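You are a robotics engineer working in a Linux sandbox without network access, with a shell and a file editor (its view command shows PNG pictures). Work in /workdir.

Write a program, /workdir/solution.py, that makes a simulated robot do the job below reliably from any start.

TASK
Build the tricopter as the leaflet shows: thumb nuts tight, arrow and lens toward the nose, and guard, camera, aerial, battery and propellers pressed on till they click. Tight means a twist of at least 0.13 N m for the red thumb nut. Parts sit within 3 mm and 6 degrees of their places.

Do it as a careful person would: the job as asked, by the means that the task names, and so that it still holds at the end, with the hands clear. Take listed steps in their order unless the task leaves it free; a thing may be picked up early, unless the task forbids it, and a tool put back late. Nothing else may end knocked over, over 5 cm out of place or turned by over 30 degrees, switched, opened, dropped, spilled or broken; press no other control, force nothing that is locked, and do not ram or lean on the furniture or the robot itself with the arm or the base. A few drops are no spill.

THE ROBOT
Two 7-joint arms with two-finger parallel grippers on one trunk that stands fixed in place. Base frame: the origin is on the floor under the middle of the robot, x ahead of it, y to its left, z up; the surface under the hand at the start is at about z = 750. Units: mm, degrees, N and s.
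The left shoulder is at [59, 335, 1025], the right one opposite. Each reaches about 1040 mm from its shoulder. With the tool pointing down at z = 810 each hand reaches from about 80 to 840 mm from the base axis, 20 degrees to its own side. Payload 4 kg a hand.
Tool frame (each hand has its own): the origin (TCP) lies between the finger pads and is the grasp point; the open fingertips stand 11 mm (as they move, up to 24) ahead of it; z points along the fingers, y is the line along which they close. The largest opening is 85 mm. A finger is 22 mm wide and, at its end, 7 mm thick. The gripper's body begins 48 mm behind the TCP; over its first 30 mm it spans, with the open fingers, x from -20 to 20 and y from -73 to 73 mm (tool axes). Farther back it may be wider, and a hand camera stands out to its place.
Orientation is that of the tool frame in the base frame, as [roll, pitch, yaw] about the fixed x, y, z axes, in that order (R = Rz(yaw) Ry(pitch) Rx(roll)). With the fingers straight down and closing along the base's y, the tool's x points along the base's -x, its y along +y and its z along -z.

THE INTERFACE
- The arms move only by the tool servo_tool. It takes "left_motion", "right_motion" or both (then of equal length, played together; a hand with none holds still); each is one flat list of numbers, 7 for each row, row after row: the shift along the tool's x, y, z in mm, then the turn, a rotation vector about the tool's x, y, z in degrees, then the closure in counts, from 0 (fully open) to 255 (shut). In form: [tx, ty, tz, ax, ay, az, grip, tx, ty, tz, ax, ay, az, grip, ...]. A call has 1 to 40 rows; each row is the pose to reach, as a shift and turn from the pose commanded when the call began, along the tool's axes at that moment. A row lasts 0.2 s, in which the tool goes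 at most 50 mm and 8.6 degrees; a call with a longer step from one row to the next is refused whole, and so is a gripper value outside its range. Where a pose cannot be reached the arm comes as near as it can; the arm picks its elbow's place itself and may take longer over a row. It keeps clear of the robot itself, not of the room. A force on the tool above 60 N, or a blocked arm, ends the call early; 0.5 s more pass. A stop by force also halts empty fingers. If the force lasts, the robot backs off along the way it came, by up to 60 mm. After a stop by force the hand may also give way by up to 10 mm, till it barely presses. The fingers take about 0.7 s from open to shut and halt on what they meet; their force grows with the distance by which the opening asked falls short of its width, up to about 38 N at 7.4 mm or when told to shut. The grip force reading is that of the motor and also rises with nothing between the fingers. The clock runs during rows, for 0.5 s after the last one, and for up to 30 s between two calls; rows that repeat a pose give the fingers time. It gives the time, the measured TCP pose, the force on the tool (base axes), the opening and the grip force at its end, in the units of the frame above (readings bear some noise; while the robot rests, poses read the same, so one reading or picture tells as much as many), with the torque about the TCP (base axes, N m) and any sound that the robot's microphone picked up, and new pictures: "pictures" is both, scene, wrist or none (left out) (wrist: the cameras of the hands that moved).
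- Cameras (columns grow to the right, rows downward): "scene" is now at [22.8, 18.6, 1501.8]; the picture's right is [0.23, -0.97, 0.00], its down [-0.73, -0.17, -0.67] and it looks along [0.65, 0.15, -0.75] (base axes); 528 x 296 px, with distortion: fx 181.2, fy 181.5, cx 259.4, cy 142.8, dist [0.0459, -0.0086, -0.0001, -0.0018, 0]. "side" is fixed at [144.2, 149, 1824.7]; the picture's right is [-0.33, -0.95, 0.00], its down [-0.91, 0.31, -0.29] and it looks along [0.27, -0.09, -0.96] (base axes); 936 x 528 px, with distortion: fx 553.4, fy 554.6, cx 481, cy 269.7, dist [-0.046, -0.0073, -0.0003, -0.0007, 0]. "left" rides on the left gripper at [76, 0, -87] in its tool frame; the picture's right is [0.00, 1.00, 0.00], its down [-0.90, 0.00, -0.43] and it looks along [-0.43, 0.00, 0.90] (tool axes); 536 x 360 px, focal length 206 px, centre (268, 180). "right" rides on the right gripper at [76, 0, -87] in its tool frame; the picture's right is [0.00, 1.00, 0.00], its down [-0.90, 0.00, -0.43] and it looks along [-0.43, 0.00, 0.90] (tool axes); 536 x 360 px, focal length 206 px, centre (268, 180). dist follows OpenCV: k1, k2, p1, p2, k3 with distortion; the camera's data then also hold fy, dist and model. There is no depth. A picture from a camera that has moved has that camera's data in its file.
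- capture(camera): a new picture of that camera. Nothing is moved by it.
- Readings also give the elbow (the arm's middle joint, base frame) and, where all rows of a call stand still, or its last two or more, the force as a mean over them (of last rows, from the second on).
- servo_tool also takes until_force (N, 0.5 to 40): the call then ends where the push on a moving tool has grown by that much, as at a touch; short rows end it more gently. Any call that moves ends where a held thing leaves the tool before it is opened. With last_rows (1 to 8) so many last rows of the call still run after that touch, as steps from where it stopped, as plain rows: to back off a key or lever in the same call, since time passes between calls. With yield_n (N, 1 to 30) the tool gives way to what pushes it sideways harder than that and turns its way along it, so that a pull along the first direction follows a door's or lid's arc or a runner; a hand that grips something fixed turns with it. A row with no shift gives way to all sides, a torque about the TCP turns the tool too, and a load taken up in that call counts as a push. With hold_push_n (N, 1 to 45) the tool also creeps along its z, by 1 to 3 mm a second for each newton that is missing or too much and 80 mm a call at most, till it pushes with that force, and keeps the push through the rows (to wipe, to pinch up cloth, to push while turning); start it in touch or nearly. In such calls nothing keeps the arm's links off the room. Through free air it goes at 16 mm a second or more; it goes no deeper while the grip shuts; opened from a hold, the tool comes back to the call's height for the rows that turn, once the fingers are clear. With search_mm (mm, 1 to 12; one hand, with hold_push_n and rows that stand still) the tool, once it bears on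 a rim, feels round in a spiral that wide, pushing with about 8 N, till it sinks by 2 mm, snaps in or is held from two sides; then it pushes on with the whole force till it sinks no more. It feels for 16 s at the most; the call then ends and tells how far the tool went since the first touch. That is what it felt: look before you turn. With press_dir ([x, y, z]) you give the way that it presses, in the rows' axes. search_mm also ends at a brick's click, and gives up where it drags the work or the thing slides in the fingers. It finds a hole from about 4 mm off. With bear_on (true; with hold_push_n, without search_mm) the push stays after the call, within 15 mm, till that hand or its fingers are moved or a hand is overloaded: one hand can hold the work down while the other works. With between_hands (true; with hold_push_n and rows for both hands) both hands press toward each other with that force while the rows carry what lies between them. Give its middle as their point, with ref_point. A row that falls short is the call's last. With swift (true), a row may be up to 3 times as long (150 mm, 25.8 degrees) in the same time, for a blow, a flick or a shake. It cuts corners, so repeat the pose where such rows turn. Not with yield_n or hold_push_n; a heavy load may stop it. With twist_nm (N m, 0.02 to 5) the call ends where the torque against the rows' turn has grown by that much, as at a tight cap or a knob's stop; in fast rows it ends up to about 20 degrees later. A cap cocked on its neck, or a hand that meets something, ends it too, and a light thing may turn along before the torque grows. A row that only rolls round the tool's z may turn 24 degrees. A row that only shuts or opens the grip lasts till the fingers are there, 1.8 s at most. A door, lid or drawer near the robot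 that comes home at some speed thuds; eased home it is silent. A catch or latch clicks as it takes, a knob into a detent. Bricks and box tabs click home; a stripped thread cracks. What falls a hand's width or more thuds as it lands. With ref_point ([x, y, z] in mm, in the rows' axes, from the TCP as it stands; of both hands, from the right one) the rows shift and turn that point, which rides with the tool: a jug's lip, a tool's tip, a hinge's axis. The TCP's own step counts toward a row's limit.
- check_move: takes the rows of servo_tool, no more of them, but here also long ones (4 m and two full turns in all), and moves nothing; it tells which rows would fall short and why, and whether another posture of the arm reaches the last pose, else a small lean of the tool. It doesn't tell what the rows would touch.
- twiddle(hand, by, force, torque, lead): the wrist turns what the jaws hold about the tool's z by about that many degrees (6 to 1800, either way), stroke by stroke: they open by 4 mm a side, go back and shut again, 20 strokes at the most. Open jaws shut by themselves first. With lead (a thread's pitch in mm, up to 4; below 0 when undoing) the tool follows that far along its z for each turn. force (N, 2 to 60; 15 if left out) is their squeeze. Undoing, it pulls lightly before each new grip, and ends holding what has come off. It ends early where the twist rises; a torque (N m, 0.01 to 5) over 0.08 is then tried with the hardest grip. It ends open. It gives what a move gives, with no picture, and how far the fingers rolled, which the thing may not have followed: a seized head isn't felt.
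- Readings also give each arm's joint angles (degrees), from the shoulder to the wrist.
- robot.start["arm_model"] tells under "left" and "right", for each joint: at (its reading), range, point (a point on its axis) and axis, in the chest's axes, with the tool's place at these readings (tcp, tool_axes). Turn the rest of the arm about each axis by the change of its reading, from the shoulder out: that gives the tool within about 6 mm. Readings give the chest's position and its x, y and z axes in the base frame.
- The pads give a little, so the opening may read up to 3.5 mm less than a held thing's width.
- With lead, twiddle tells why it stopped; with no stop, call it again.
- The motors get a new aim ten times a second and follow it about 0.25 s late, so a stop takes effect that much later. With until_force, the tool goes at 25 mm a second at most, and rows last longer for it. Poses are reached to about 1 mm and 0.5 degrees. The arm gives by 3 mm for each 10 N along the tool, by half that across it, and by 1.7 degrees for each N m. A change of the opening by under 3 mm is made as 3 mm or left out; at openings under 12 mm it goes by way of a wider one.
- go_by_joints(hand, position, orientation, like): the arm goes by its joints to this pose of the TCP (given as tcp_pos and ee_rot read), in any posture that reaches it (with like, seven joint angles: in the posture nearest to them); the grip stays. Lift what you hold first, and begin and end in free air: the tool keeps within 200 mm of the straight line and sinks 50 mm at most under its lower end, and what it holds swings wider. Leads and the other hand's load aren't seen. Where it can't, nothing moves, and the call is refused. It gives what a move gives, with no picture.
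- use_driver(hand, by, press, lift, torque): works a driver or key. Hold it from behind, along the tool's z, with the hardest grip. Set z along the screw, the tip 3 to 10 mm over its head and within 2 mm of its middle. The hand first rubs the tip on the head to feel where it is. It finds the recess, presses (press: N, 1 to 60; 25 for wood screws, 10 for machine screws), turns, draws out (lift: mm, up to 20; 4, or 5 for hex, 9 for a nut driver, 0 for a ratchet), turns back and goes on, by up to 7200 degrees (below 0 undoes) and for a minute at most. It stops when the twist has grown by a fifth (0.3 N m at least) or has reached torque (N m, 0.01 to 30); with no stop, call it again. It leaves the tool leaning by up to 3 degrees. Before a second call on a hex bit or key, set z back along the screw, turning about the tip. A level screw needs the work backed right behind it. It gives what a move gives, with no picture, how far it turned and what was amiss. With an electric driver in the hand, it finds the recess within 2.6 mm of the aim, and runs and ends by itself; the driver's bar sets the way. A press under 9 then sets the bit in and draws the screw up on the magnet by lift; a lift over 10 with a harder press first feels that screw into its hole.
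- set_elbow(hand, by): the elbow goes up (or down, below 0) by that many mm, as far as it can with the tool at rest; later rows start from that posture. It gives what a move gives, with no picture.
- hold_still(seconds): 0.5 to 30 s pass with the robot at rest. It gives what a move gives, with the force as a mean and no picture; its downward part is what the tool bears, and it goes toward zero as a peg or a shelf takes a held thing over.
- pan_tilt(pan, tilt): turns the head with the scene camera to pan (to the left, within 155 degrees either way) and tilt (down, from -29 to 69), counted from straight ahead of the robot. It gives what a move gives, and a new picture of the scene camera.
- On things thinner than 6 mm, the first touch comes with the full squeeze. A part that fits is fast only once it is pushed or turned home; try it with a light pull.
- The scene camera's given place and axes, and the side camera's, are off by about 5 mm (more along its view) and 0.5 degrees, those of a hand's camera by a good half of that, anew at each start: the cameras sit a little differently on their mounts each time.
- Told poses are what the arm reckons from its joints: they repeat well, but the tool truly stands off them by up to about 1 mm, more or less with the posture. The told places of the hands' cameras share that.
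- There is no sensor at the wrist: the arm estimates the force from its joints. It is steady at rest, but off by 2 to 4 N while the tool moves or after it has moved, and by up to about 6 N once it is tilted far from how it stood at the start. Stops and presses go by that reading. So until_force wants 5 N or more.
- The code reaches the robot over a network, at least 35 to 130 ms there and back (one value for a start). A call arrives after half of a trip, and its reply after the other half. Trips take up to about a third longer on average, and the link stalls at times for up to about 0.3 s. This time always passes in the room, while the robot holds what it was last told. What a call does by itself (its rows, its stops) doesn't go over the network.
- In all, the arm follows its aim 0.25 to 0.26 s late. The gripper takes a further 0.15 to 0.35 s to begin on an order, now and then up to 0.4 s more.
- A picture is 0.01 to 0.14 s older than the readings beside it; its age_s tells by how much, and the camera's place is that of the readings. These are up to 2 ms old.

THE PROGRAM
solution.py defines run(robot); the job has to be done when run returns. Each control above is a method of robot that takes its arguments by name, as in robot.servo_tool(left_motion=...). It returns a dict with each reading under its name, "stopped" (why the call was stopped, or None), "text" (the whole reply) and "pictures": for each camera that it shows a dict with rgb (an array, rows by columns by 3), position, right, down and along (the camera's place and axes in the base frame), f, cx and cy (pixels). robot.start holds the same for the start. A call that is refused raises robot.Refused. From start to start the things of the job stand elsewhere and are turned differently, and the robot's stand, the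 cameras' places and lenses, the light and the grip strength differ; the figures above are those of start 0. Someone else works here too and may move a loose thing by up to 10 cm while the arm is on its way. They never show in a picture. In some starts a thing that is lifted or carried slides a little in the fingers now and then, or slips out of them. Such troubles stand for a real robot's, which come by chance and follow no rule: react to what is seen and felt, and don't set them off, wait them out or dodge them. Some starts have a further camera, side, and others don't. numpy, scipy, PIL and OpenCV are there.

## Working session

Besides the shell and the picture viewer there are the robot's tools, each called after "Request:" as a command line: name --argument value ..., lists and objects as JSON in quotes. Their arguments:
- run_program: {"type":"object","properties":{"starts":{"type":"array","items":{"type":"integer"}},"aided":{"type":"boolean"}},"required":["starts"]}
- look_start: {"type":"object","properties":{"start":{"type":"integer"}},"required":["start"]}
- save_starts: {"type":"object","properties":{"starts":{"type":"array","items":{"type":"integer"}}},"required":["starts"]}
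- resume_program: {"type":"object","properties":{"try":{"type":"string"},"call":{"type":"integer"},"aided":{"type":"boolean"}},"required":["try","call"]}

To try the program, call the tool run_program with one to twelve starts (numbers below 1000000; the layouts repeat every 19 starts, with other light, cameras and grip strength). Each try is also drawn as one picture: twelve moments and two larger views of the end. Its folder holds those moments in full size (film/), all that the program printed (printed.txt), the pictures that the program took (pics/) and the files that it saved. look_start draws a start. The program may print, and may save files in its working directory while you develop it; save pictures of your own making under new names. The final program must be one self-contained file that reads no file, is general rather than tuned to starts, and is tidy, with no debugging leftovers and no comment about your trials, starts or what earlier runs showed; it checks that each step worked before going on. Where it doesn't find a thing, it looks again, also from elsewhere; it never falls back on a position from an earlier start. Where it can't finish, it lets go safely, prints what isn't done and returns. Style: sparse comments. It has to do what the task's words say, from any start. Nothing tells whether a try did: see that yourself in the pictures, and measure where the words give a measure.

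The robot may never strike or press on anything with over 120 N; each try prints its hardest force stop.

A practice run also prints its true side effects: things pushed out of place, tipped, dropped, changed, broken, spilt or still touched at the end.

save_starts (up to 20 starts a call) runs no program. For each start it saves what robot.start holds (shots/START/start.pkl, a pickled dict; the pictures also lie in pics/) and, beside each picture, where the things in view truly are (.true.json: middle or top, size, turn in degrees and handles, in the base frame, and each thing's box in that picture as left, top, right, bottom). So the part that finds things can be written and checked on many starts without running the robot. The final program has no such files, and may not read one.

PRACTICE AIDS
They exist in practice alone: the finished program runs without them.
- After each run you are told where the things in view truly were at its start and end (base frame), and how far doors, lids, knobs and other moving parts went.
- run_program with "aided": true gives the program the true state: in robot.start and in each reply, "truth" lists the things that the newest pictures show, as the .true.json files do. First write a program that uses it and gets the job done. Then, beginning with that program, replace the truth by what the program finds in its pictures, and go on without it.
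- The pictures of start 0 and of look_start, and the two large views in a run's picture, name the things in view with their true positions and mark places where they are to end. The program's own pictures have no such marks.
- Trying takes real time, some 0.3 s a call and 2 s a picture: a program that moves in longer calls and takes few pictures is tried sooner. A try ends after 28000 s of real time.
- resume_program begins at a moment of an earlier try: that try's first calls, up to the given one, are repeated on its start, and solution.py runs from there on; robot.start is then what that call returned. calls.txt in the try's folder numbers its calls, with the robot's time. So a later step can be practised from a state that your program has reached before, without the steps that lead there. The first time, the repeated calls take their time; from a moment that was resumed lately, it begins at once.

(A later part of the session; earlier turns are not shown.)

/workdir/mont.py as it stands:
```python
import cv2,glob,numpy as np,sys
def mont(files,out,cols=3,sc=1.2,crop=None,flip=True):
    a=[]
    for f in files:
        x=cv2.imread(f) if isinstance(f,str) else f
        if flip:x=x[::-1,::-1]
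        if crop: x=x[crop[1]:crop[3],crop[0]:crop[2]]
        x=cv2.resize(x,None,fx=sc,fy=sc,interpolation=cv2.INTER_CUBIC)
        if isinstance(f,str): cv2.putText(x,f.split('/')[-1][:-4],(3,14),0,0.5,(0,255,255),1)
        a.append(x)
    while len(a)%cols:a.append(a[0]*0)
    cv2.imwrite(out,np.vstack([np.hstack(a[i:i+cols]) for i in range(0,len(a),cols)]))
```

```bash
cd /workdir; cat lg.sh rp.sh; cat hooks.py; cat dev.py; ls runs | tail -15; ./lg.sh 021_start45 40 104 170
```

```text
#!/bin/sh
# lg.sh RUN call0 call1
awk -v a=$2 -v b=$3 '{n=substr($1,2)+0; if (n>=a && n<=b) print}' /workdir/runs/$1/log.txt | sed 's/stopped in row \([0-9]*\) ([a-z]* hand): the force on the tool change[d ]*/STOP\1 /; s/stopped in row [0-9]* ([a-z]* hand): it sank and bears again, or is held from two sides; the com[m]*/SANK/; s/the [a-z]* tool went since the first touch/went/' | cut -c1-${4:-190}
#!/bin/sh
# rp.sh RUN call0 call1
awk -v a=$2 -v b=$3 '/^== /{n=$2} n>=a && n<=b' /workdir/runs/$1/replies.txt | grep -v "^chest\|^head\|elbow\|joint\|torque" | grep -v "^${4:-none}_" | tr '\n' ' ' | sed 's/== /\n== /g' | cut -c1-700; echo


import pickle, glob, os, time, sys, traceback
np.set_printoptions(legacy='1.25', precision=2, suppress=True, linewidth=200)
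_S = dict(t=0, n=0, calls=0, job=None, t0=time.time())
exec(open('/workdir/devopts.py').read())
def LOG(*a):
    with open('log.txt', 'a') as f: print(f"[{_S['calls']} {_S['t']:.0f}s]", *a, file=f)
def SAY(hand):
    return ' | '.join(l[:260] for l in hand.reply['text'].split('\n') if not l.startswith(('left_', 'right_', 'chest', 'head', 't:', 'left joints', 'right joints', 'stopped')))[:700]
def SHOW(tag, view, items, others=()):
    sc = 3
    raw = cv2.resize((np.clip(view.rgb / 2, 0, 1) ** 0.7 * 255).astype(np.uint8)[:, :, ::-1], None, fx=sc, fy=sc, interpolation=cv2.INTER_CUBIC)
    for shape, T in items:
        P, px, n, inks = outline_in(view, shape, T, list(others) + [(s, U, 1) for s, U in items if s is not shape])
        if not len(P): continue
        off, m = find_edges(view, px, n, inks, 1.5)
        for p, o, mm in zip(px, off, m):
            cv2.circle(raw, tuple(np.rint(((p + 0.5) * sc - 0.5) * 16).astype(int)), 14, (0, 255, 0) if mm > 0.2 and abs(o) < 0.8 else (255, 0, 255), -1, cv2.LINE_AA, 4)
    c = view.project(apply(items[-1][1], items[-1][0].centre)); c = np.clip((c + 0.5) * sc, 0, view.size * sc)
    im = np.ascontiguousarray(cv2.getRectSubPix(raw, (600, 480), tuple(np.rint(c) - 0.5))[::-1, ::-1])
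    _S['n'] += 1; name = f"v{_S['n']:03d}_{_S['calls']}_{tag}"
    cv2.putText(im, name, (3, 16), 0, 0.6, (0, 255, 255), 1); cv2.imwrite(name + '.jpg', im)
    if OPT.get('dump'):
        pickle.dump(dict(rgb=np.float16(view.rgb), ceiling=view.ceiling, camera=view.camera, lens=view.lens, blockers=[(_name(s), T, m) for s, T, m in view.blockers],
                         items=[(_name(s), T) for s, T in items], others=[(_name(s), T, m) for s, T, m in others]), open(name + '.pkl', 'wb'))
def _name(s):
    for k in (FRAME, BLOCK, *KINDS):
        if k.shape is s: return k.name
    if s is LEAFLET: return 'leaflet'
    if len(s.solids) == 11: return float(round(2 * s.solids[0][:, 1].__abs__().min() * 2) / 2)
    return 'frame'
_SEATS = [s for st in STEPS for s in st]
def CHECKPOINT(job):
    st = dict(frame=job.frame, leaflet=job.leaflet, surveys=job.surveys, unknown=np.packbits(job.unknown), calls=_S['calls'],
              parts=[(p.kind.name, p.T, p.seat and p.seat.name, {k: v for k, v in vars(p).items() if k not in ('kind', 'T', 'seat')}) for p in job.parts],
              hands=[(h.mount, h.grip, h.shoulder, h.frame) for h in job.hands])
    key = '%.1f_%.0f_%.0f' % (_S['t'], *_S.get('key', (0, 0)))
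    pickle.dump(st, open(f'state_{key}.pkl', 'wb')); LOG('CHECKPOINT', sum(bool(p.seat) for p in job.parts), 'real', round(time.time() - _S['t0']))
    if sum(bool(p.seat) for p in job.parts) >= OPT.get('until', 99) or time.time() - _S['t0'] > OPT.get('limit', 7200) or os.path.exists('/workdir/STOP'): raise SystemExit
def RESUME(job):
    r = job.robot.start
    if r['t'] > 0:
        _S['t'] = r['t']
        fs = [f for f in glob.glob('/workdir/runs/%s/state_*.pkl' % OPT['from'])]
        f = min(fs, key=lambda f: abs(float(os.path.basename(f).split('_')[1]) - r['t']) if 'call' not in OPT else abs(pickle.load(open(f, 'rb'))['calls'] - OPT['call']))
        st = pickle.load(open(f, 'rb')); _S['calls'] = st['calls']; LOG('resumed', f, r['t'])
        job.frame, job.leaflet, job.surveys = st['frame'], st['leaflet'], st.get('surveys', 1)
        job.parts += [Part(BLOCK, T) for T in st.get('blocks', [])]
        job.unknown = np.unpackbits(st['unknown'])[:np.prod(MAP_SIZE)].reshape(MAP_SIZE) > 0
        for k, T, seat, extra in st['parts']:
            p = Part(next(x for x in (BLOCK, *KINDS) if x.name == k), T); p.seat = seat and next(s for s in _SEATS if s.name == seat); vars(p).update(extra); job.parts.append(p)
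            if 'blocks' in st and p.seat: p.T[2, 3] = job.frame[2, 3] + p.seat.T[2, 3]
        for h, v in zip(job.hands, st['hands']): h.mount, h.grip, h.shoulder, h.frame = (*v, job.frame)[:4]
    return job
class _Robot:
    def __init__(s, r):
        s.r = r; s.Refused = r.Refused; s.start = dict(r.start)
        if 'arm_model' not in s.start:
            s0 = pickle.load(open('/workdir/shots/0/start.pkl', 'rb'))
            for k in ('arm_model', 'chest position', 'chest axes'): s.start.setdefault(k, s0[k])
    def __getattr__(s, n):
        def call(**kw):
            out = getattr(s.r, n)(**kw); _S['calls'] += 1; _S['t'] = out.get('t', _S['t'])
            with open('replies.txt', 'a') as f: print('==', _S['calls'], n, {k: (len(v) // 7 if k.endswith('motion') else v) for k, v in kw.items()}, '\n' + out['text'], file=f)
            return out
        return call
_run = run
def run(robot):
    try: _run(_Robot(robot))
    except SystemExit: pass
    except Exception: LOG(traceback.format_exc()); print(traceback.format_exc()[-600:])
def EXAMINED(job, part, views, others, lying, fallen):
    tr = []
    for h in job.hands:
        tr += [t for t in h.reply.get('truth') or [] if part.kind.name.split()[-1] in t['name'] and norm(np.array(t['centre'][:2]) - part.T[:2, 3]) < 200]
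    tr = list({tuple(t['centre']): t for t in tr}.values())
    c = lambda f: (round(f.score, 2), apply(f.T, part.kind.shape.centre).round(), round(lean_of(f.T)))
    LOG('  lying', c(lying), 'fallen', c(fallen), 'truth', [(t['centre'], t.get('tilt'), t.get('yaw')) for t in tr])
    pickle.dump(dict(kind=part.kind.name, last=part.T, truth=tr, others=[(_name(s), T, m) for s, T, m in others],
                     views=[dict(rgb=np.float16(v.rgb), ceiling=v.ceiling, camera=v.camera, lens=v.lens, blockers=[(_name(s), T, m) for s, T, m in v.blockers]) for v in views]),
                open(f"ex_{_S['calls']}.pkl", 'wb'))
import sys,glob,json,pickle,time
from scipy.optimize import least_squares
for _f in sorted(glob.glob('/workdir/src/[a-z]_*.py')): exec(compile(open(_f).read(),_f,'exec'))
import util
from mont import mont
np.set_printoptions(precision=2,suppress=True,linewidth=160)
NOM=pose([76.29,0,-87.14],np.array([[0,-0.90267,-0.43036],[1,0,0],[0,-0.43036,0.90267]]))
def cam_of(c):
    U,_,V=np.linalg.svd(np.stack([c['right'],c['down'],c['along']],1));return pose(c['position'],U@V)
def draw(view,items,sc=3,box=None,others=(),gamma=0.8):
    im=(np.clip(view.rgb/2,0,1)**gamma*255).astype(np.uint8)[:,:,::-1]
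    im=cv2.resize(im,None,fx=sc,fy=sc,interpolation=cv2.INTER_CUBIC)
    for shape,T in items:
        P,px,n,inks=outline_in(view,shape,T,others)
        if not len(P):continue
        off,m=find_edges(view,px,n,inks,1.5)
        for p,o,mm in zip(px,off,m):
            cv2.circle(im,tuple(np.rint(((p+0.5)*sc-0.5)*16).astype(int)),14,(0,255,0) if mm>0.2 and abs(o)<0.8 else (255,0,255),-1,cv2.LINE_AA,4)
    if box is not None:
        c,h=box;c=(np.asarray(c)+0.5)*sc;im=cv2.getRectSubPix(im,(int(2*h*sc),int(2*h*sc)),tuple(np.rint(c)-0.5))
    return im
def geofit(build,params,free,groups,iters=(3,2,1.5,1.5),verbose=True):
    """groups: list of (T, [views], slack); refines the named params together with the poses."""
    params=dict(params);counts=[];orig=Shape.count
    def mk(p,rec=False):
        it=iter(counts)
        def cnt(self,l):
            if rec: counts.append(orig(self,l));return counts[-1]
            return next(it)
        Shape.count=cnt;s=build(**p);Shape.count=orig;return s
    s=mk(params,True);Ts=[g[0] for g in groups];p0=dict(params)
    for reach in iters:
        s=mk(params);D=[(mk({**params,k:params[k]+0.02}).edges-s.edges)/0.02 for k in free]
        rows=[];o=[];m=[];n=len(free)+6*len(groups)
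        for gi,(T0,views,slack) in enumerate(groups):
            T=Ts[gi]
            for v in views:
                P,px,nr,inks,idx=outline_in(v,s,T)
                if not len(P):continue
                off,me=find_edges(v,px,nr,inks,reach)
                gain=np.stack([((v.project(P+0.01*a)-px)*nr).sum(1)/0.01 for a in (X,Y,Z)],1)
                J=np.zeros((len(P),n))
                for k,d in enumerate(D):
                    J[:,k]=((d[idx,:3]@T[:3,:3].T)*gain).sum(1)+d[idx,16]*np.sign(s.edges[idx,16])*norm(gain)
                J[:,len(free)+6*gi:len(free)+6*gi+6]=np.c_[gain,np.radians(np.cross(P-T[:3,3],gain))]
                rows.append(J);o.append(off);m.append(me)
        J=np.vstack(rows);o=np.concatenate(o);m=np.concatenate(m)
        K=np.diag(1/np.r_[np.full(len(free),1.5),np.concatenate([g[2] for g in groups])]**2)
        dr=np.r_[[params[k]-p0[k] for k in free],np.concatenate([np.r_[T[:3,3]-g[0][:3,3],turn_of(T[:3,:3]@g[0][:3,:3].T)] for T,g in zip(Ts,groups)])]
        st=np.zeros(n)
        for w in (reach,reach/2,reach/3,reach/3):
            W=m/(1+((o-J@st)/w)**2)**2;H=J.T@(J*W[:,None])+K;st=np.linalg.solve(H,J.T@(W*o)-K@dr)
        for k,name in enumerate(free):params[name]+=st[k]
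        for gi in range(len(groups)):
            x=st[len(free)+6*gi:][:6];Ts[gi]=pose(Ts[gi][:3,3]+x[:3],turn(x[3:])@Ts[gi][:3,:3])
    sd=np.sqrt(np.diag(np.linalg.inv(H)))*0.5
    if verbose:print(' '.join(f'{k}={params[k]:.2f}({sd[i]:.2f})' for i,k in enumerate(free)),'inl',np.mean((m>0.2)&(abs(o-J@st)<0.7)).round(2))
    return params,Ts
LENS=np.array([206.5,267.5,179.5])
def views0(tag,hand=None):
    M=pickle.load(open('/workdir/mount0.pkl','rb'));out=[]
    for l in util.loadlog('/workdir/runs/004_start0'):
        if l['tag']==tag and hand in(None,l['hand']):
            tool=cam_of(l)@inv(NOM);out.append(View(l['rgb'],tool@M[l['hand']],LENS,[(gripper(85),tool,2.)]))
    return out
def crops(V,P,h,sc,items=(),cols=3,out='/tmp/a.png'):
    ims=[draw(v,items if isinstance(items,(list,tuple)) else items(i),sc,(v.project(np.array(P,float)),h))[::-1,::-1] for i,v in enumerate(V)]
    if out: mont(ims,out,cols,1,flip=False)
    return ims
def survey(st,calibrated=False):
    f=glob.glob(f'/workdir/runs/00[56]_start{st}/survey.pkl')[0];out=[]
    for l in pickle.load(open(f,'rb')):
        c=cam_of(l['pic']);tool=c@inv(NOM)
        v=View(l['pic']['rgb'],c,LENS,[(gripper(85),tool,2.)]);v.hand=l['hand'];v.tool=tool;v.raw=l['pic']['rgb'];out.append(v)
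    return out
def truth(st):
    out={}
    for f in glob.glob(f'/workdir/shots/{st}/pics/*.true.json'):
        d=json.load(open(f));d=d if isinstance(d,list) else d.get('things',d)
        for t in d: out[(t['name'],tuple(t['centre']))]=t
    return list(out.values())
def survey2(st):
    M,F,L=pickle.load(open('/workdir/sv.pkl','rb'))[st];V=survey(st)
    for v in V: v.camera=v.tool@M[v.hand]
    return V,F,L
TN={'motor arm':'motor arm','clamp plate':'clamp plate','thumb nut':'red thumb nut','sleeve':'damper sleeve','board':'flight board','guard':'board guard','aerial':'stub aerial','camera':'small camera','battery':'flight battery','propeller':'green propeller'}
def _shape(n):
    if isinstance(n,float):return gripper(n)
    return {'leaflet':LEAFLET,'block':BLOCK.shape,**{k.name:k.shape for k in (FRAME,BLOCK,*KINDS)}}[n]
def dump(run,n):
    f=glob.glob(f'/workdir/runs/{run}*/v{n:03d}_*.pkl')[0];d=pickle.load(open(f,'rb'))
    v=View(np.zeros((360,536,3)),d['camera'],d['lens'],[(_shape(s),T,m) for s,T,m in d['blockers']]);v.rgb=np.float32(d['rgb'])
    return v,[(_shape(s),T) for s,T in d['items']],[(_shape(s),T,m) for s,T,m in d['others']]
def LOG(*a):pass
def SHOW(*a):pass
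def load_dump(f):
    d=pickle.load(open(f,'rb'))
    v=View(np.zeros((360,536,3)),d['camera'],d['lens'],[(_shape(s),T,m) for s,T,m in d['blockers']]);v.rgb=np.float32(d['rgb']);v.ceiling=d.get('ceiling',np.maximum(v.rgb.max((0,1))*0.97,1.2));v.name=f[5:-4]
    return v,[(_shape(s),T) for s,T in d['items']],[(_shape(s),T,m) for s,T,m in d['others']]
def index(runs=('016',)):
    import os
    c='/tmp/index.pkl';I=pickle.load(open(c,'rb')) if os.path.exists(c) else {}
    fs=sorted(sum((glob.glob(f'runs/{r}*/v*.pkl') for r in runs),[]))
    for f in fs:
        if f not in I: I[f]=pickle.load(open(f,'rb'))['items'][-1][0]
    pickle.dump(I,open(c,'wb'));return {f:I[f] for f in fs}
def dumps(kind,tags,runs=('016',)):
    return [f for f,k in index(runs).items() if k==kind.name and f[:-4].split('_')[-1] in tags]
def run_survey(run,first=0):
    d=f'runs/{run}';st=min((pickle.load(open(f,'rb')) for f in glob.glob(d+'/state_*.pkl')),key=lambda s:s['calls'])
    V=[]
    for f in sorted(glob.glob(d+'/pics/*_left.json')+glob.glob(d+'/pics/*_right.json')):
        n=int(f.split('/')[-1].split('_')[0])
        if n<=first or len(V)>=6: continue
        c=json.load(open(f));tool=cam_of(c)@inv(MOUNT);rgb=cv2.imread(f[:-4]+'png')[:,:,::-1]
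        V.append(View(rgb,tool@st['hands']['right' in f][0],np.array([c['f'],c['cx']-.5,c['cy']-.5]),[(gripper(85),tool,2.)]))
    return V,st
def load_ex(f):
    d=pickle.load(open(f,'rb'));V=[]
    for x in d['views']:
        v=View(np.zeros((360,536,3)),x['camera'],x['lens'],[(_shape(s),T,m) for s,T,m in x['blockers']]);v.rgb=np.float32(x['rgb']);v.ceiling=x['ceiling'];V.append(v)
    kind=next(k for k in (BLOCK,*KINDS) if k.name==d['kind'])
    return kind,V,[(_shape(s),T,m) for s,T,m in d['others']],d['last'],d['truth']
class Rb:
    def __init__(s,st):s.start=pickle.load(open(f'shots/{st%19}/start.pkl','rb'))
def load_job(run,call):
    sts=[pickle.load(open(f,'rb')) for f in glob.glob(f'runs/{run}/state_*.pkl')]
    st=max((s for s in sts if s['calls']<=call),key=lambda s:s['calls'])
    job=Job(Rb(int(run.split('start')[1])));seats=[s for x in STEPS for s in x]
    job.frame,job.leaflet,job.surveys=st['frame'],st['leaflet'],1
    job.unknown=np.unpackbits(st['unknown'])[:np.prod(MAP_SIZE)].reshape(MAP_SIZE)>0
    for k,T,seat,extra in st['parts']:
        p=Part(next(x for x in (BLOCK,*KINDS) if x.name==k),T);p.seat=seat and next(s for s in seats if s.name==seat);vars(p).update(extra);job.parts.append(p)
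    for h,v in zip(job.hands,st['hands']):h.mount,h.grip,h.shoulder,h.frame=v;h.T=h.parking
    return job
020_start4
020_start6
020_start8
021_start37
021_start38
021_start39
021_start40
021_start41
021_start42
021_start43
021_start44
021_start45
021_start46
021_start47
021_start8
[41 168s]  shut: op 16.0 of 16.0 err [0.02 0.41 0.31] f [-0.1 -0.8  1.4] 39.9
[41 168s]  taken 0.79 1.0 269 [ 0.01 -0.35 -0.21 -0.02  0.1  -0.06]
[42 174s]  hold 0.8 270 [ 0.06 -0.11 -0.2   0.   -0.06 -0.01] free 0.81 [ 0.16 -0.14 -0.27  0.12 -0.01 -0.01] op 16.0
[42 174s]  frame 0.96 90 [ 0.53  0.2  -0.24  0.03 -0.06 -0.13] [0.31 0.45 0.37 0.29]
[42 174s]  off [0.61 0.44 0.1 ] [-0.12  0.07 -0.1 ]
[44 179s]  insert right motor arm err [-0.1  -0.74  8.98] [-0.9 -0.2  0.9] STOP14 
[45 180s]  hold 0.77 269 [ 0.    0.02  0.02  0.05  0.18 -0.04] free 0.77 [ 0.11 -0.01  0.06  0.31  0.29 -0.08] op 16.0
[46 193s]  search err [-1.9   0.46  4.48] [ 0.5 -0.1  1.5] SANK went: [-1.9, 1.1, -4.0]
[47 195s]  on err [-1.8   0.46  4.48] [-0.7 -0.7  1. ] STOP6 
[48 198s]  hold 0.68 270 [-0.22 -0.07 -0.43  0.03  0.93  0.12] free 0.84 [ 0.51 -0.19  2.76  0.58  2.84  0.06] op 16.0
[48 198s]  frame 0.98 83 [-0.37 -0.05 -0.2   0.01 -0.05  0.08] [0.31 0.44 0.37 0.28]
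[48 198s]  off [ 0.99 -1.04 -1.49] [ 3.24  1.47 -0.25]
[49 200s]  hold 0.67 270 [-0.01 -0.01 -0.17  0.03  0.44  0.03] free 0.84 [ 0.62 -0.07  3.    0.61  2.21 -0.07] op 16.0
[49 200s]  frame 0.97 92 [-0.26  0.06 -0.09 -0.01 -0.02  0.03] [0.29 0.43 0.37 0.28]
[49 200s]  off [-0.11 -0.36 -0.05] [ 0.03  0.17 -0.22]
[51 206s]  insert right motor arm err [ 0.26 -0.04  8.96] [-1.2 -0.4  2.9] STOP14 
[52 206s]  hold 0.64 270 [ 0.06 -0.01 -0.03  0.01  0.26  0.  ] free 0.77 [ 0.72 -0.05  3.01  0.66  1.97 -0.14] op 16.0
[53 224s]  search err [-1.24  0.06  6.06] [-0.6  3.4  7.5]  went: [-1.8, 0.4, -2.8]
[54 226s]  on err [-1.34  0.06  6.26] [2.4 0.6 1.6] STOP6 
[55 228s]  hold 0.59 271 [-0.16  0.   -0.35  0.02  0.7   0.  ] free 0.8 [ 0.84 -0.03  4.66  0.88  3.47 -0.2 ] op 16.0
[55 228s]  SLID motor arm
[55 228s]  frame 0.98 77 [ 0.16 -0.21  0.12  0.04 -0.05 -0.  ] [0.32 0.44 0.36 0.3 ]
[55 228s]  off [ 2.28 -0.08  0.73] [5.22 0.75 1.35]
[56 231s]  hold 0.82 269 [-0.01  0.    0.03  0.   -0.01 -0.  ] free 0.82 [-0.01  0.    0.1   0.02  0.02 -0.01] op 16.0
[56 231s]  frame 0.95 108 [-0.09  0.05  0.08  0.03 -0.05 -0.01] [0.27 0.46 0.35 0.27]
[56 231s]  off [ 0.05 -0.07 -0.36] [-0.11  0.05  0.03]
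[58 236s]  insert right motor arm err [ 0.5  -0.86  9.68] [-1.   0.   2.2] STOP11 
[59 237s]  hold 0.74 268 [ 0.03 -0.03 -0.07  0.02  0.03  0.  ] free 0.75 [ 0.12 -0.05 -0.16  0.19  0.06 -0.03] op 16.0
[60 250s]  search err [-0.3   1.04  5.28] [0.9 0.6 1.8] SANK went: [-0.4, 1.8, -4.1]
[61 251s]  on err [-0.1   0.74  5.18] [ 0.2 -0.6  1.2] STOP6 
[62 254s] TROUBLE Trouble the right motor arm does not go on
[63 262s]  hold 0.67 268 [-0.11 -0.05 -0.41 -0.04  0.68  0.1 ] free 0.85 [ 0.46 -0.05  2.3  -0.11  2.29  0.12] op 16.0
[65 267s]  set down [ 0.37 -0.03  1.48] STOP11 by as much as was asked; the commanded pose now lies on the row's line, as far along as the tool got [-0.5  0.2  3.5]
[67 270s] relocate motor arm [0.85] 0.85 moved [0.77 0.49 0.41] -0.3 z 750.41
[82 320s] stock motor arm [(0.84, 388.0, 162.0, 750.0, 98), (0.82, 596.0, 350.0, 750.0, -90)]
[82 320s] stock guard [(0.82, 643.0, -46.0, 750.0, 74)]
[82 320s] stock board [(0.78, 466.0, -125.0, 750.0, -21)]
[82 320s] stock propeller [(0.86, 522.0, -271.0, 749.0, 11), (0.83, 633.0, -218.0, 750.0, 29), (0.74, 406.0, -29.0, 749.0, 110)]
[82 320s] stock battery [(0.86, 514.0, -207.0, 751.0, 160)]
[82 320s] stock thumb nut [(0.95, 656.0, 386.0, 749.0, 0), (0.94, 585.0, 366.0, 749.0, -8), (0.9, 466.0, 234.0, 749.0, -3)]
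[82 320s] stock sleeve [(0.94, 564.0, -138.0, 750.0, 1), (0.94, 763.0, 312.0, 750.0, 0), (0.94, 755.0, -84.0, 751.0, 0), (0.93, 695.0, -122.0, 751.0, 0)]
[82 320s] stock aerial [(0.96, 440.0, 68.0, 757.0, -84)]
[82 320s] stock clamp plate [(0.9, 687.0, 229.0, 749.0, 163)]
[82 320s] stock camera [(0.88, 479.0, -45.0, 751.0, 112)]
[82 320s] CHECKPOINT 1 real 833
[82 320s] fetch motor arm left cost 1.5 tip [75.  0.  2.] at [595.69 350.49 750.13]
[84 356s] relocate motor arm [0.86] 0.86 moved [0.12 0.35 0.25] 0.0 z 750.38
[87 361s]  shut: op 16.0 of 16.0 err [-0.67  0.94  0.  ] f [ 0.3 -1.2  1.8] 40.0
[87 361s]  taken 0.84 0.97 269 [ 0.21  0.14 -0.1   0.04  0.09  0.18]
[88 370s]  hold 0.74 271 [ 0.61  0.06  0.49  0.03 -1.15  0.03] free 0.82 [-0.05 -0.   -1.66  0.29 -2.64  0.02] op 16.0
[88 370s]  frame 0.95 64 [ 0.18  0.19 -0.13  0.01 -0.03  0.13] [0.41 0.52 0.38 0.35]
[88 370s]  off [-0.56  1.72  1.41] [-0.9  -0.25  0.03]
[89 372s]  hold 0.74 271 [ 0.15  0.01  0.02  0.02 -0.44  0.02] free 0.83 [-0.56 -0.03 -2.18  0.17 -1.89  0.02] op 16.0
[89 372s]  frame 0.98 69 [-0.17  0.13 -0.01  0.   -0.03  0.14] [0.32 0.46 0.36 0.34]
[89 372s]  off [0.48 0.16 0.25] [-0.53  0.25  0.2 ]
[91 377s]  insert right motor arm err [ 0.27 -0.33 10.91] [0.8 0.4 1.3] STOP12 
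[92 378s]  hold 0.73 270 [ 0.04 -0.02 -0.15  0.02 -0.18  0.01] free 0.82 [-0.58 -0.05 -2.16  0.2  -1.47  0.  ] op 16.0
[93 395s]  search err [-1.93 -0.03  5.11] [ 5.4 -4.   8.1]  went: [-2.3, 0.5, -5.2]
[94 397s]  on err [-1.83 -0.03  5.21] [ 0.5 -0.2  1.8] STOP5 
[95 400s]  hold 0.65 268 [-0.52 -0.05 -0.72  0.08  1.13  0.09] free 0.84 [-0.14 -0.17  3.6   0.89  3.53  0.04] op 16.0
[95 400s]  SLID motor arm
[95 400s]  frame 0.99 65 [-0.11  0.42  0.1   0.03 -0.02  0.01] [0.34 0.48 0.38 0.35]
[95 400s]  off [ 1.65 -1.86 -0.72] [5.06 2.02 0.38]
[96 402s]  hold 0.84 266 [-0.05  0.   -0.12  0.03 -0.08 -0.  ] free 0.84 [-0.07 -0.01 -0.25  0.13 -0.17 -0.02] op 16.0
[96 402s]  frame 0.98 73 [ 0.04  0.27  0.02  0.03 -0.03 -0.08] [0.35 0.49 0.37 0.35]
[96 402s]  off [-0.11 -0.01  0.1 ] [-0.05  0.14 -0.27]
[98 407s]  insert right motor arm err [ 0.47 -1.02  9.79] [ 0.  -0.5  2.8] STOP13 
[99 408s]  hold 0.76 266 [ 0.01 -0.   -0.03  0.03  0.02 -0.02] free 0.77 [ 0.09 -0.02  0.    0.23  0.09 -0.06] op 16.0
[100 418s]  search err [-2.93 -1.02  0.29] [ 0.7 -1.   2.6] SANK went: [-3.4, -0.4, -9.2]
[100 418s]  done right motor arm err [-2.93 -1.02  0.29] clicked False tight False
[102 422s]  seated 0.81 0.96 324 [ 0.68 -0.07  0.66 -0.15 -0.18 -2.12] [0.23 0.31 0.51]
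[102 422s] CHECKPOINT 2 real 972
[102 422s] fetch aerial left cost 5.6 tip [ 3.  0. 10.] at [439.69  67.76 756.64]
[103 428s] relocate aerial [0.93] 0.94 moved [0.76 0.75 0.1 ] 5.1 z 756.74
```

```bash
cd /workdir; cat vm.py; python vm.py 021_start45 41 102; ./lg.sh 021_start45 1 40 170 | grep -v stock; grep -h "insert .* motor arm" runs/02[01]*/log.txt | cut -c1-70 | awk '{print $4,$5,$6,$8,$9,$10,$11}' | sort | head -100 | column -c 200
```

```text
import sys,glob
from mont import mont
import cv2
d=glob.glob(f'runs/{sys.argv[1]}*')[0];a,b=int(sys.argv[2]),int(sys.argv[3]);tags=sys.argv[4:]
f=[x for x in sorted(glob.glob(d+'/v*.jpg')) if a<=int(x.split('/v')[-1].split('_')[1])<=b and (not tags or x[:-4].split('_')[-1] in tags)]
mont([cv2.imread(x) for x in f[:16]],'/tmp/a.png',4 if len(f)>6 else min(3,len(f)),0.75 if len(f)>6 else 1,flip=False)
[8 26s] rough [ 3.46  0.01 -1.65 -0.17 -0.15  0.15]
[8 26s] rough [-0.41  2.32  3.11  0.06  0.06  0.19]
[12 50s] fine [-0.47  2.37  3.17  0.04  0.09  0.23] frame [551.33  80.23 750.28   0.04  -0.04  -0.05]
[12 50s]    0.74 [-0.05 -0.05  0.13 -0.   -0.   -0.01]
[12 50s]    0.83 [-0.12  0.11  0.19  0.02  0.   -0.04]
[12 50s]    0.92 [ 0.08 -0.06  0.27 -0.    0.03  0.06]
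[18 75s] fine [ 3.36  0.09 -1.61 -0.15 -0.06  0.19] frame [551.31  80.49 750.36   0.04  -0.08  -0.01]
[18 75s]    0.95 [-0.01 -0.04  0.34 -0.01  0.01  0.04]
[18 75s]    0.91 [-0.13 -0.11  0.4   0.02  0.03  0.03]
[18 75s]    0.75 [ 0.04  0.05  0.14  0.01  0.02 -0.06]
[18 75s] CHECKPOINT 0 real 331
[18 75s] fetch motor arm left cost 1.2 tip [66.  0.  3.] at [585.47 160.47 750.07]
[19 111s] relocate motor arm [0.8] 0.8 moved [-0.03  0.02 -0.01] -0.1 z 750.07
[22 116s]  shut: op 16.0 of 16.0 err [-1.03 -0.13 -0.37] f [-0.9  0.1  1.9] 40.3
[22 116s]  taken 0.84 1.0 173 [-0.34  0.18 -0.11  0.02 -0.19 -0.2 ]
[23 119s]  hold 0.87 173 [ 0.12  0.14 -0.1   0.01 -0.16  0.1 ] free 0.86 [ 0.74  0.15 -1.44  0.42  0.43  0.23] op 16.0
[23 119s]  frame 0.95 308 [ 0.06 -0.22  0.22 -0.04  0.09  0.01] [0.1  0.07 0.18 0.06]
[23 119s]  off [-0.42  0.5   0.36] [-0.51  0.16 -0.32]
[25 126s]  insert left motor arm err [ 0.31  0.08 -0.33] [-0.4 -0.9  4.4]  
[25 126s]  done left motor arm err [ 0.31  0.08 -0.33] clicked False tight False
[27 129s]  seated 0.74 1.0 238 [ 0.36  0.24  0.76 -0.73  0.07 -0.32] [0.22 0.46 1.34]
[27 129s] CHECKPOINT 1 real 399
[27 129s] fetch board left cost 1.2 tip [0. 0. 2.] at [567.66 -49.43 750.75]
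[28 135s] relocate board [0.41, 0.93, 0.39] 0.93 moved [0.96 1.57 9.42] 0.2 z 760.17
[28 135s] CHECKPOINT 1 real 417
[28 135s] fetch board left cost 1.2 tip [0. 0. 2.] at [568.62 -47.86 760.17]
[29 140s] relocate board [0.96] 0.96 moved [-0.05  0.08 -0.14] -0.0 z 760.04
[32 145s]  shut: op 42.2 of 42 err [0.49 0.66 0.04] f [-1.2 -1.4  0.9] 39.8
[32 145s]  taken 0.87 0.99 223 [ 0.17 -1.12 -0.07 -0.05 -0.03 -0.14]
[33 149s]  hold 0.87 223 [ 0.08 -0.42 -0.09 -0.01  0.02  0.1 ] free 0.87 [ 0.39 -0.47 -0.52  0.18  0.32  0.27] op 42.2
[35 154s]  set down [-0.13 -0.69 -0.14] None [ 0.7 -0.2  4.3]
[37 157s] relocate board [0.91] 0.91 moved [ 0.89 -0.64  0.4 ] -0.0 z 750.4
[37 157s] CHECKPOINT 1 real 450
[37 157s] fetch motor arm left cost 2.5 tip [66.  0.  3.] at [410.74 431.72 749.87]
[38 163s] relocate motor arm [0.81] 0.81 moved [0.39 0.15 0.37] -0.1 z 750.24bash: column: command not found
```

View /tmp/a.png

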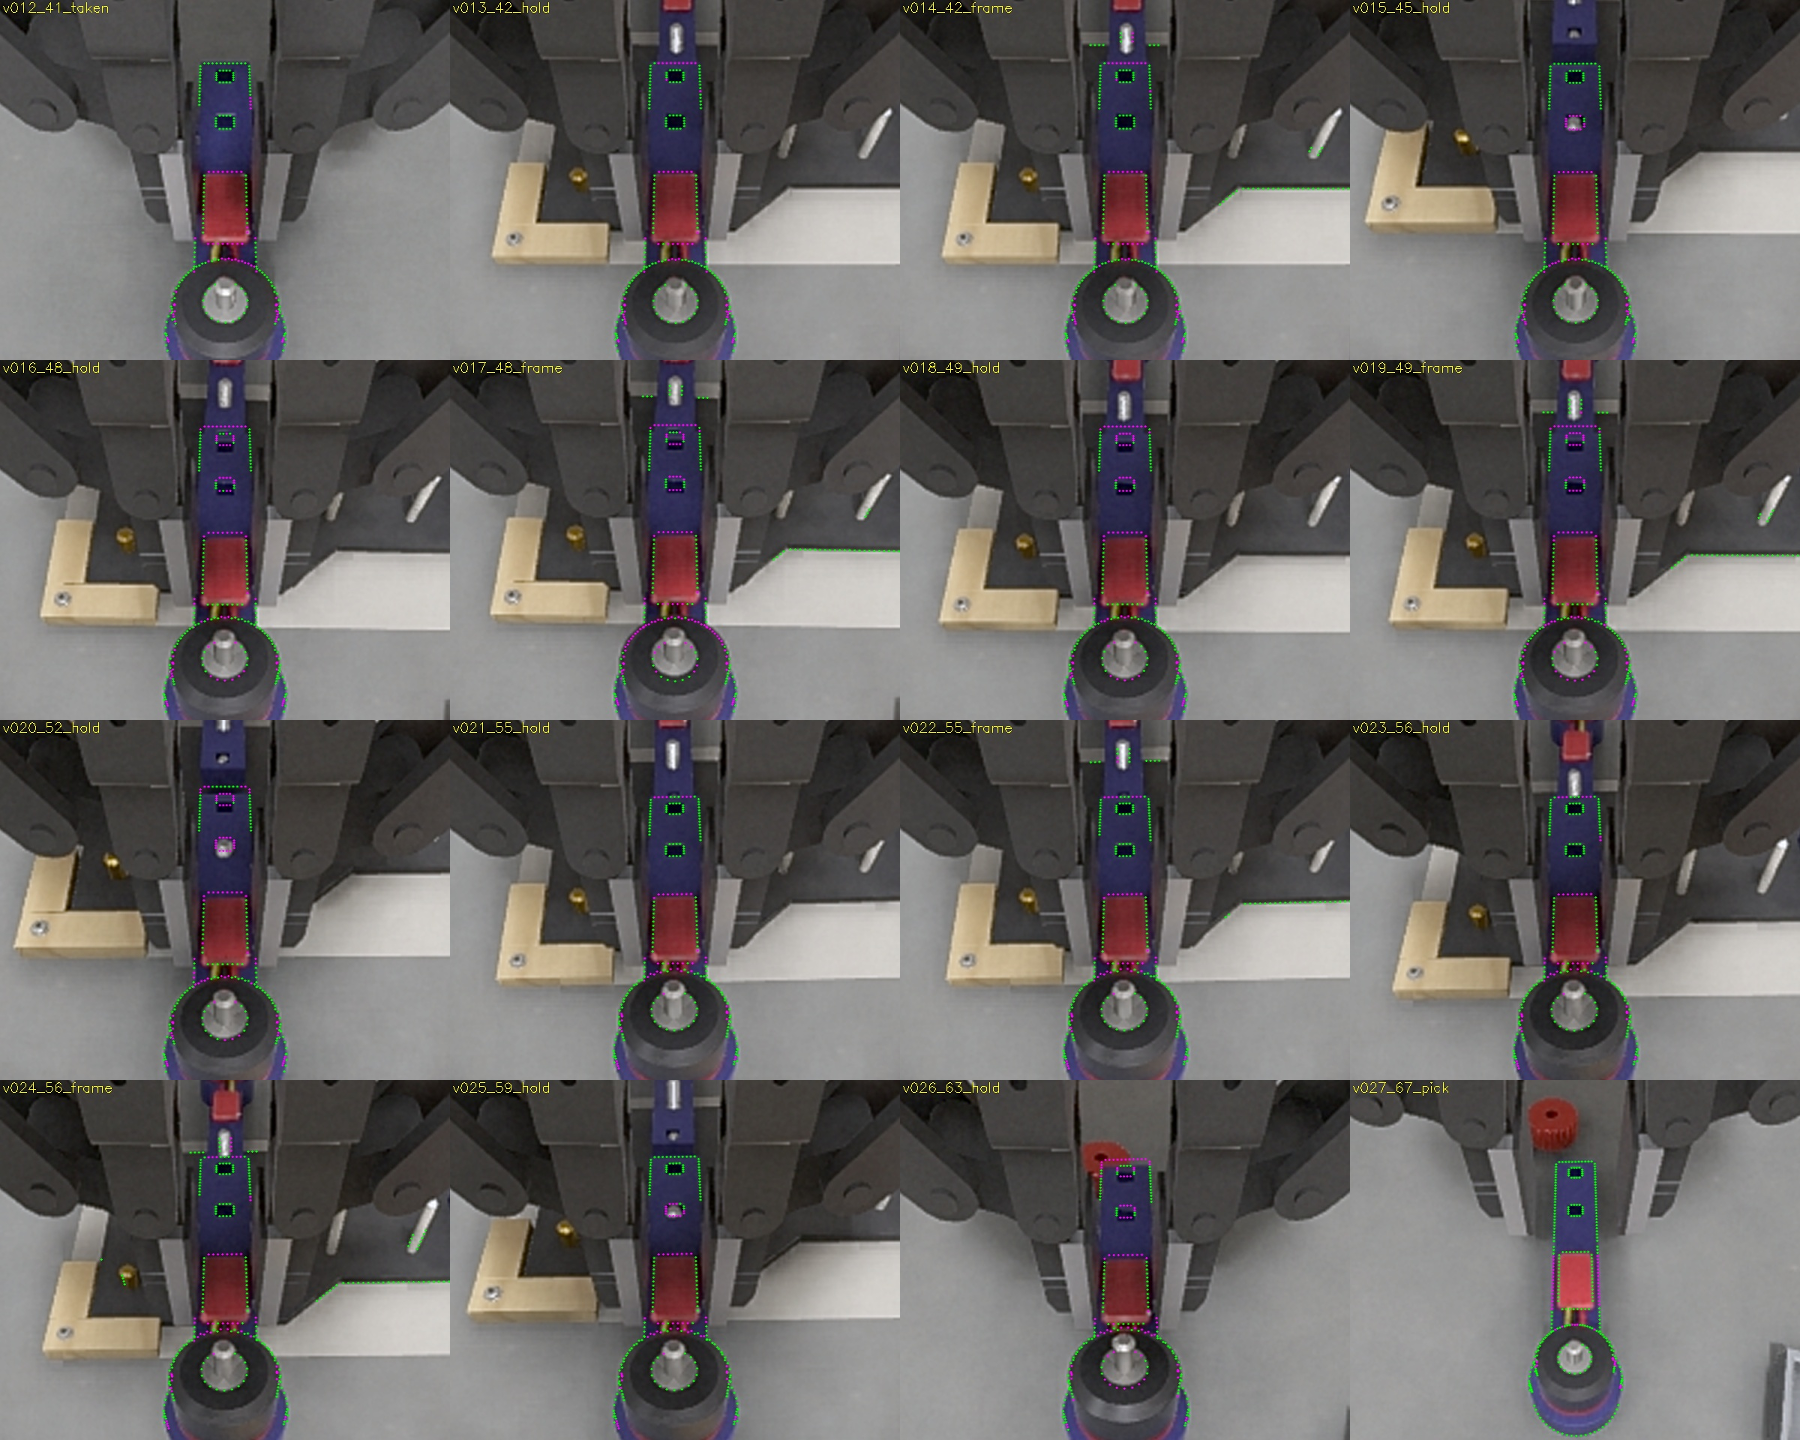

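```bash
cd /workdir; for f in runs/02[01]*/log.txt; do echo "== $f"; grep -A3 -B3 "insert .* motor arm" $f | grep "insert .* motor arm\| search\| frame\|done .*motor arm" | sed 's/stopped in row.*went since the first touch/went/; s/stopped in row.*//' | cut -c1-120 | awk '/frame/{fr=$5} /insert/{printf "%s %s n=%s %s %s %s %s\n",$1,$4,fr,$8,$9,$10,$11} /search/{print "      search",$5,$6,$7,$8}' ; done 2>&1 | paste -sd' ' | sed 's/== /\n/g' | cut -c1-330
```

```text
runs/020_start0/log.txt [35 right n=78 [-0.34 -0.07 -0.17] [-0.5 [62 left n=285 [-0.37 -0.14 15.39] [0.4       search [-1.07 -0.04 -0.31] [-0.2 [107 tail n=126 [-0.18 0.33 0.18] [-0.1 
runs/020_start10/log.txt [51 left n=283 [ 0.6 -0.36 -0.92] [60 tail n=146 [ 0.12 -0.57 -0.47] [107 right n=54 [ 0.18 -0.07 0.39] 
runs/020_start12/log.txt [25 right n=77 [ 0.47 -0.21 16.82]       search [-2.13 -0.71 -0.08] [0.9 [36 left n=299 [0.21 0.51 3.01] [-2.1       search [0.41 1.01 0.11] [-0.3 [58 tail n=110 [ 0.31 0.06 -0.29] 
runs/020_start14/log.txt [37 right n=283 [ 0.29 -0.18 -0.26] [47 tail n=50 [-0.1 -0.3 -0.22] [-2.2 [80 left n=70 [-0.24 0.33 0.45] [-0.9 
runs/020_start2/log.txt [34 left n=286 [ 0.37 -0.1 -0.28] [55 right n=83 [ 0.41 -0.25 -0.08] [85 tail n=116 [-0.08 -0.56 -0.14] [-0.3 
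runs/020_start4/log.txt [25 left n=309 [ 0.16 0.14 -0.12] [34 tail n=120 [ 0.2 -0.2 -0.2] [74 right n=279 [-0.28 0.2 -0.61] [0. 
runs/020_start6/log.txt [28 right n=79 [ 0.35 -0.03 -0.11] [66 left n=296 [ 0.48 -0.44 -0.82] [84 tail n=107 [ 0.7 0.14 -0.81] 
runs/020_start8/log.txt [25 left n=286 [ 0.11 -0.25 10.97]       search [ 3.41 2.15 10.77] [38 left n=281 [-0.58 -0.51 -0.37] [-0.3 [97 right n=62 [ 0.05 -0.17 0.54] 
runs/021_start37/log.txt [42 left n=70 [-0.14 -0.03 0.24] [-0.6 [62 right n=277 [-0.06 -0.22 0.32] [-0.3 [83 tail n=55 [-0.18 -0.93 16.59] [-1.       search [-0.68 -0.63 -0.01] [-0.4 
runs/021_start38/log.txt [28 right n=297 [0.09 0.08 0.27] [1.9 [47 left n=299 [ 0.51 -0.49 -0.31] [70 tail n=105 [-0.36 -0.35 -0.64] [-2.2 
runs/021_start39/log.txt [25 left n=283 [ 0.29 0.48 -0.43] [43 right n=86 [ 0.53 0.02 -0.31] [71 tail n=127 [ 0.26 0.1 -0.48] 
runs/021_start40/log.txt [25 left n=275 [ 0.58 0.37 -0.08] [44 right n=68 [ 0.63 0.27 -0.01] [63 tail n=78 [0.17 0.31 0.32] [-0.6 
runs/021_start41/log.txt [25 tail n=116 [ 0.22 -0.2 -0.18] [35 left n=79 [ 0.6 -0.03 -0.06] [59 right n=256 [ 0.15 0.08 -0.22] 
runs/021_start42/log.txt [25 left n=81 [-0.06 0.09 0.2 ] [35 tail n=104 [ 0.03 0.15 -0.33] [54 right n=278 [ 0.28 -0.64 -0.23] 
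runs/021_start43/log.txt [26 left n=308 [ 0.55 -0.17 3.01]       search [-0.55 -0.87 0.41] [-3.3 [46 tail n=118 [-0.59 -0.75 -0.99] [-2.5 [64 right n=280 [ 0.21 -0.37 -0.01] 
runs/021_start44/log.txt [36 right n=110 [-0.19 -0.34 0.14] [-0.1 [55 left n=298 [ 0.73 -0.18 -0.18] [74 tail n=103 [ 0.18 -0.09 -0.63] 
runs/021_start45/log.txt [25 left n=308 [ 0.31 0.08 -0.33] [44 right n=90 [-0.1 -0.74 8.98] [-0.9       search [-1.9 0.46 4.48] [ [51 right n=92 [ 0.26 -0.04 8.96]       search [-1.24 0.06 6.06] [-0.6 [58 right n=108 [ 0.5 -0.86 9.68]       search [-0.3 1.04 5.28] [0.9 [91 right n=69 [ 0.27 -0.33 10.91]       search [-1.93 -0.03
runs/021_start46/log.txt [26 right n=69 [ 0.33 -0.12 -0.13] [35 left n=278 [ 0.28 0.27 -0.3 [54 tail n=76 [0.12 0.67 0.36] [-0.7 
runs/021_start47/log.txt [25 left n=69 [ 0.34 -0.03 -0.33] [34 tail n=140 [-0.3 -0.51 -0.07] [0.7 [43 right n=146 [-0.7 0.3 -0.56] [1.9 
runs/021_start8/log.txt [26 right n=69 [-0.02 -0.05 0.38] [ [35 left n=284 [ 0.37 -0.18 -0.3 [55 tail n=86 [-0.1 -0.09 0.44] [1.9
```

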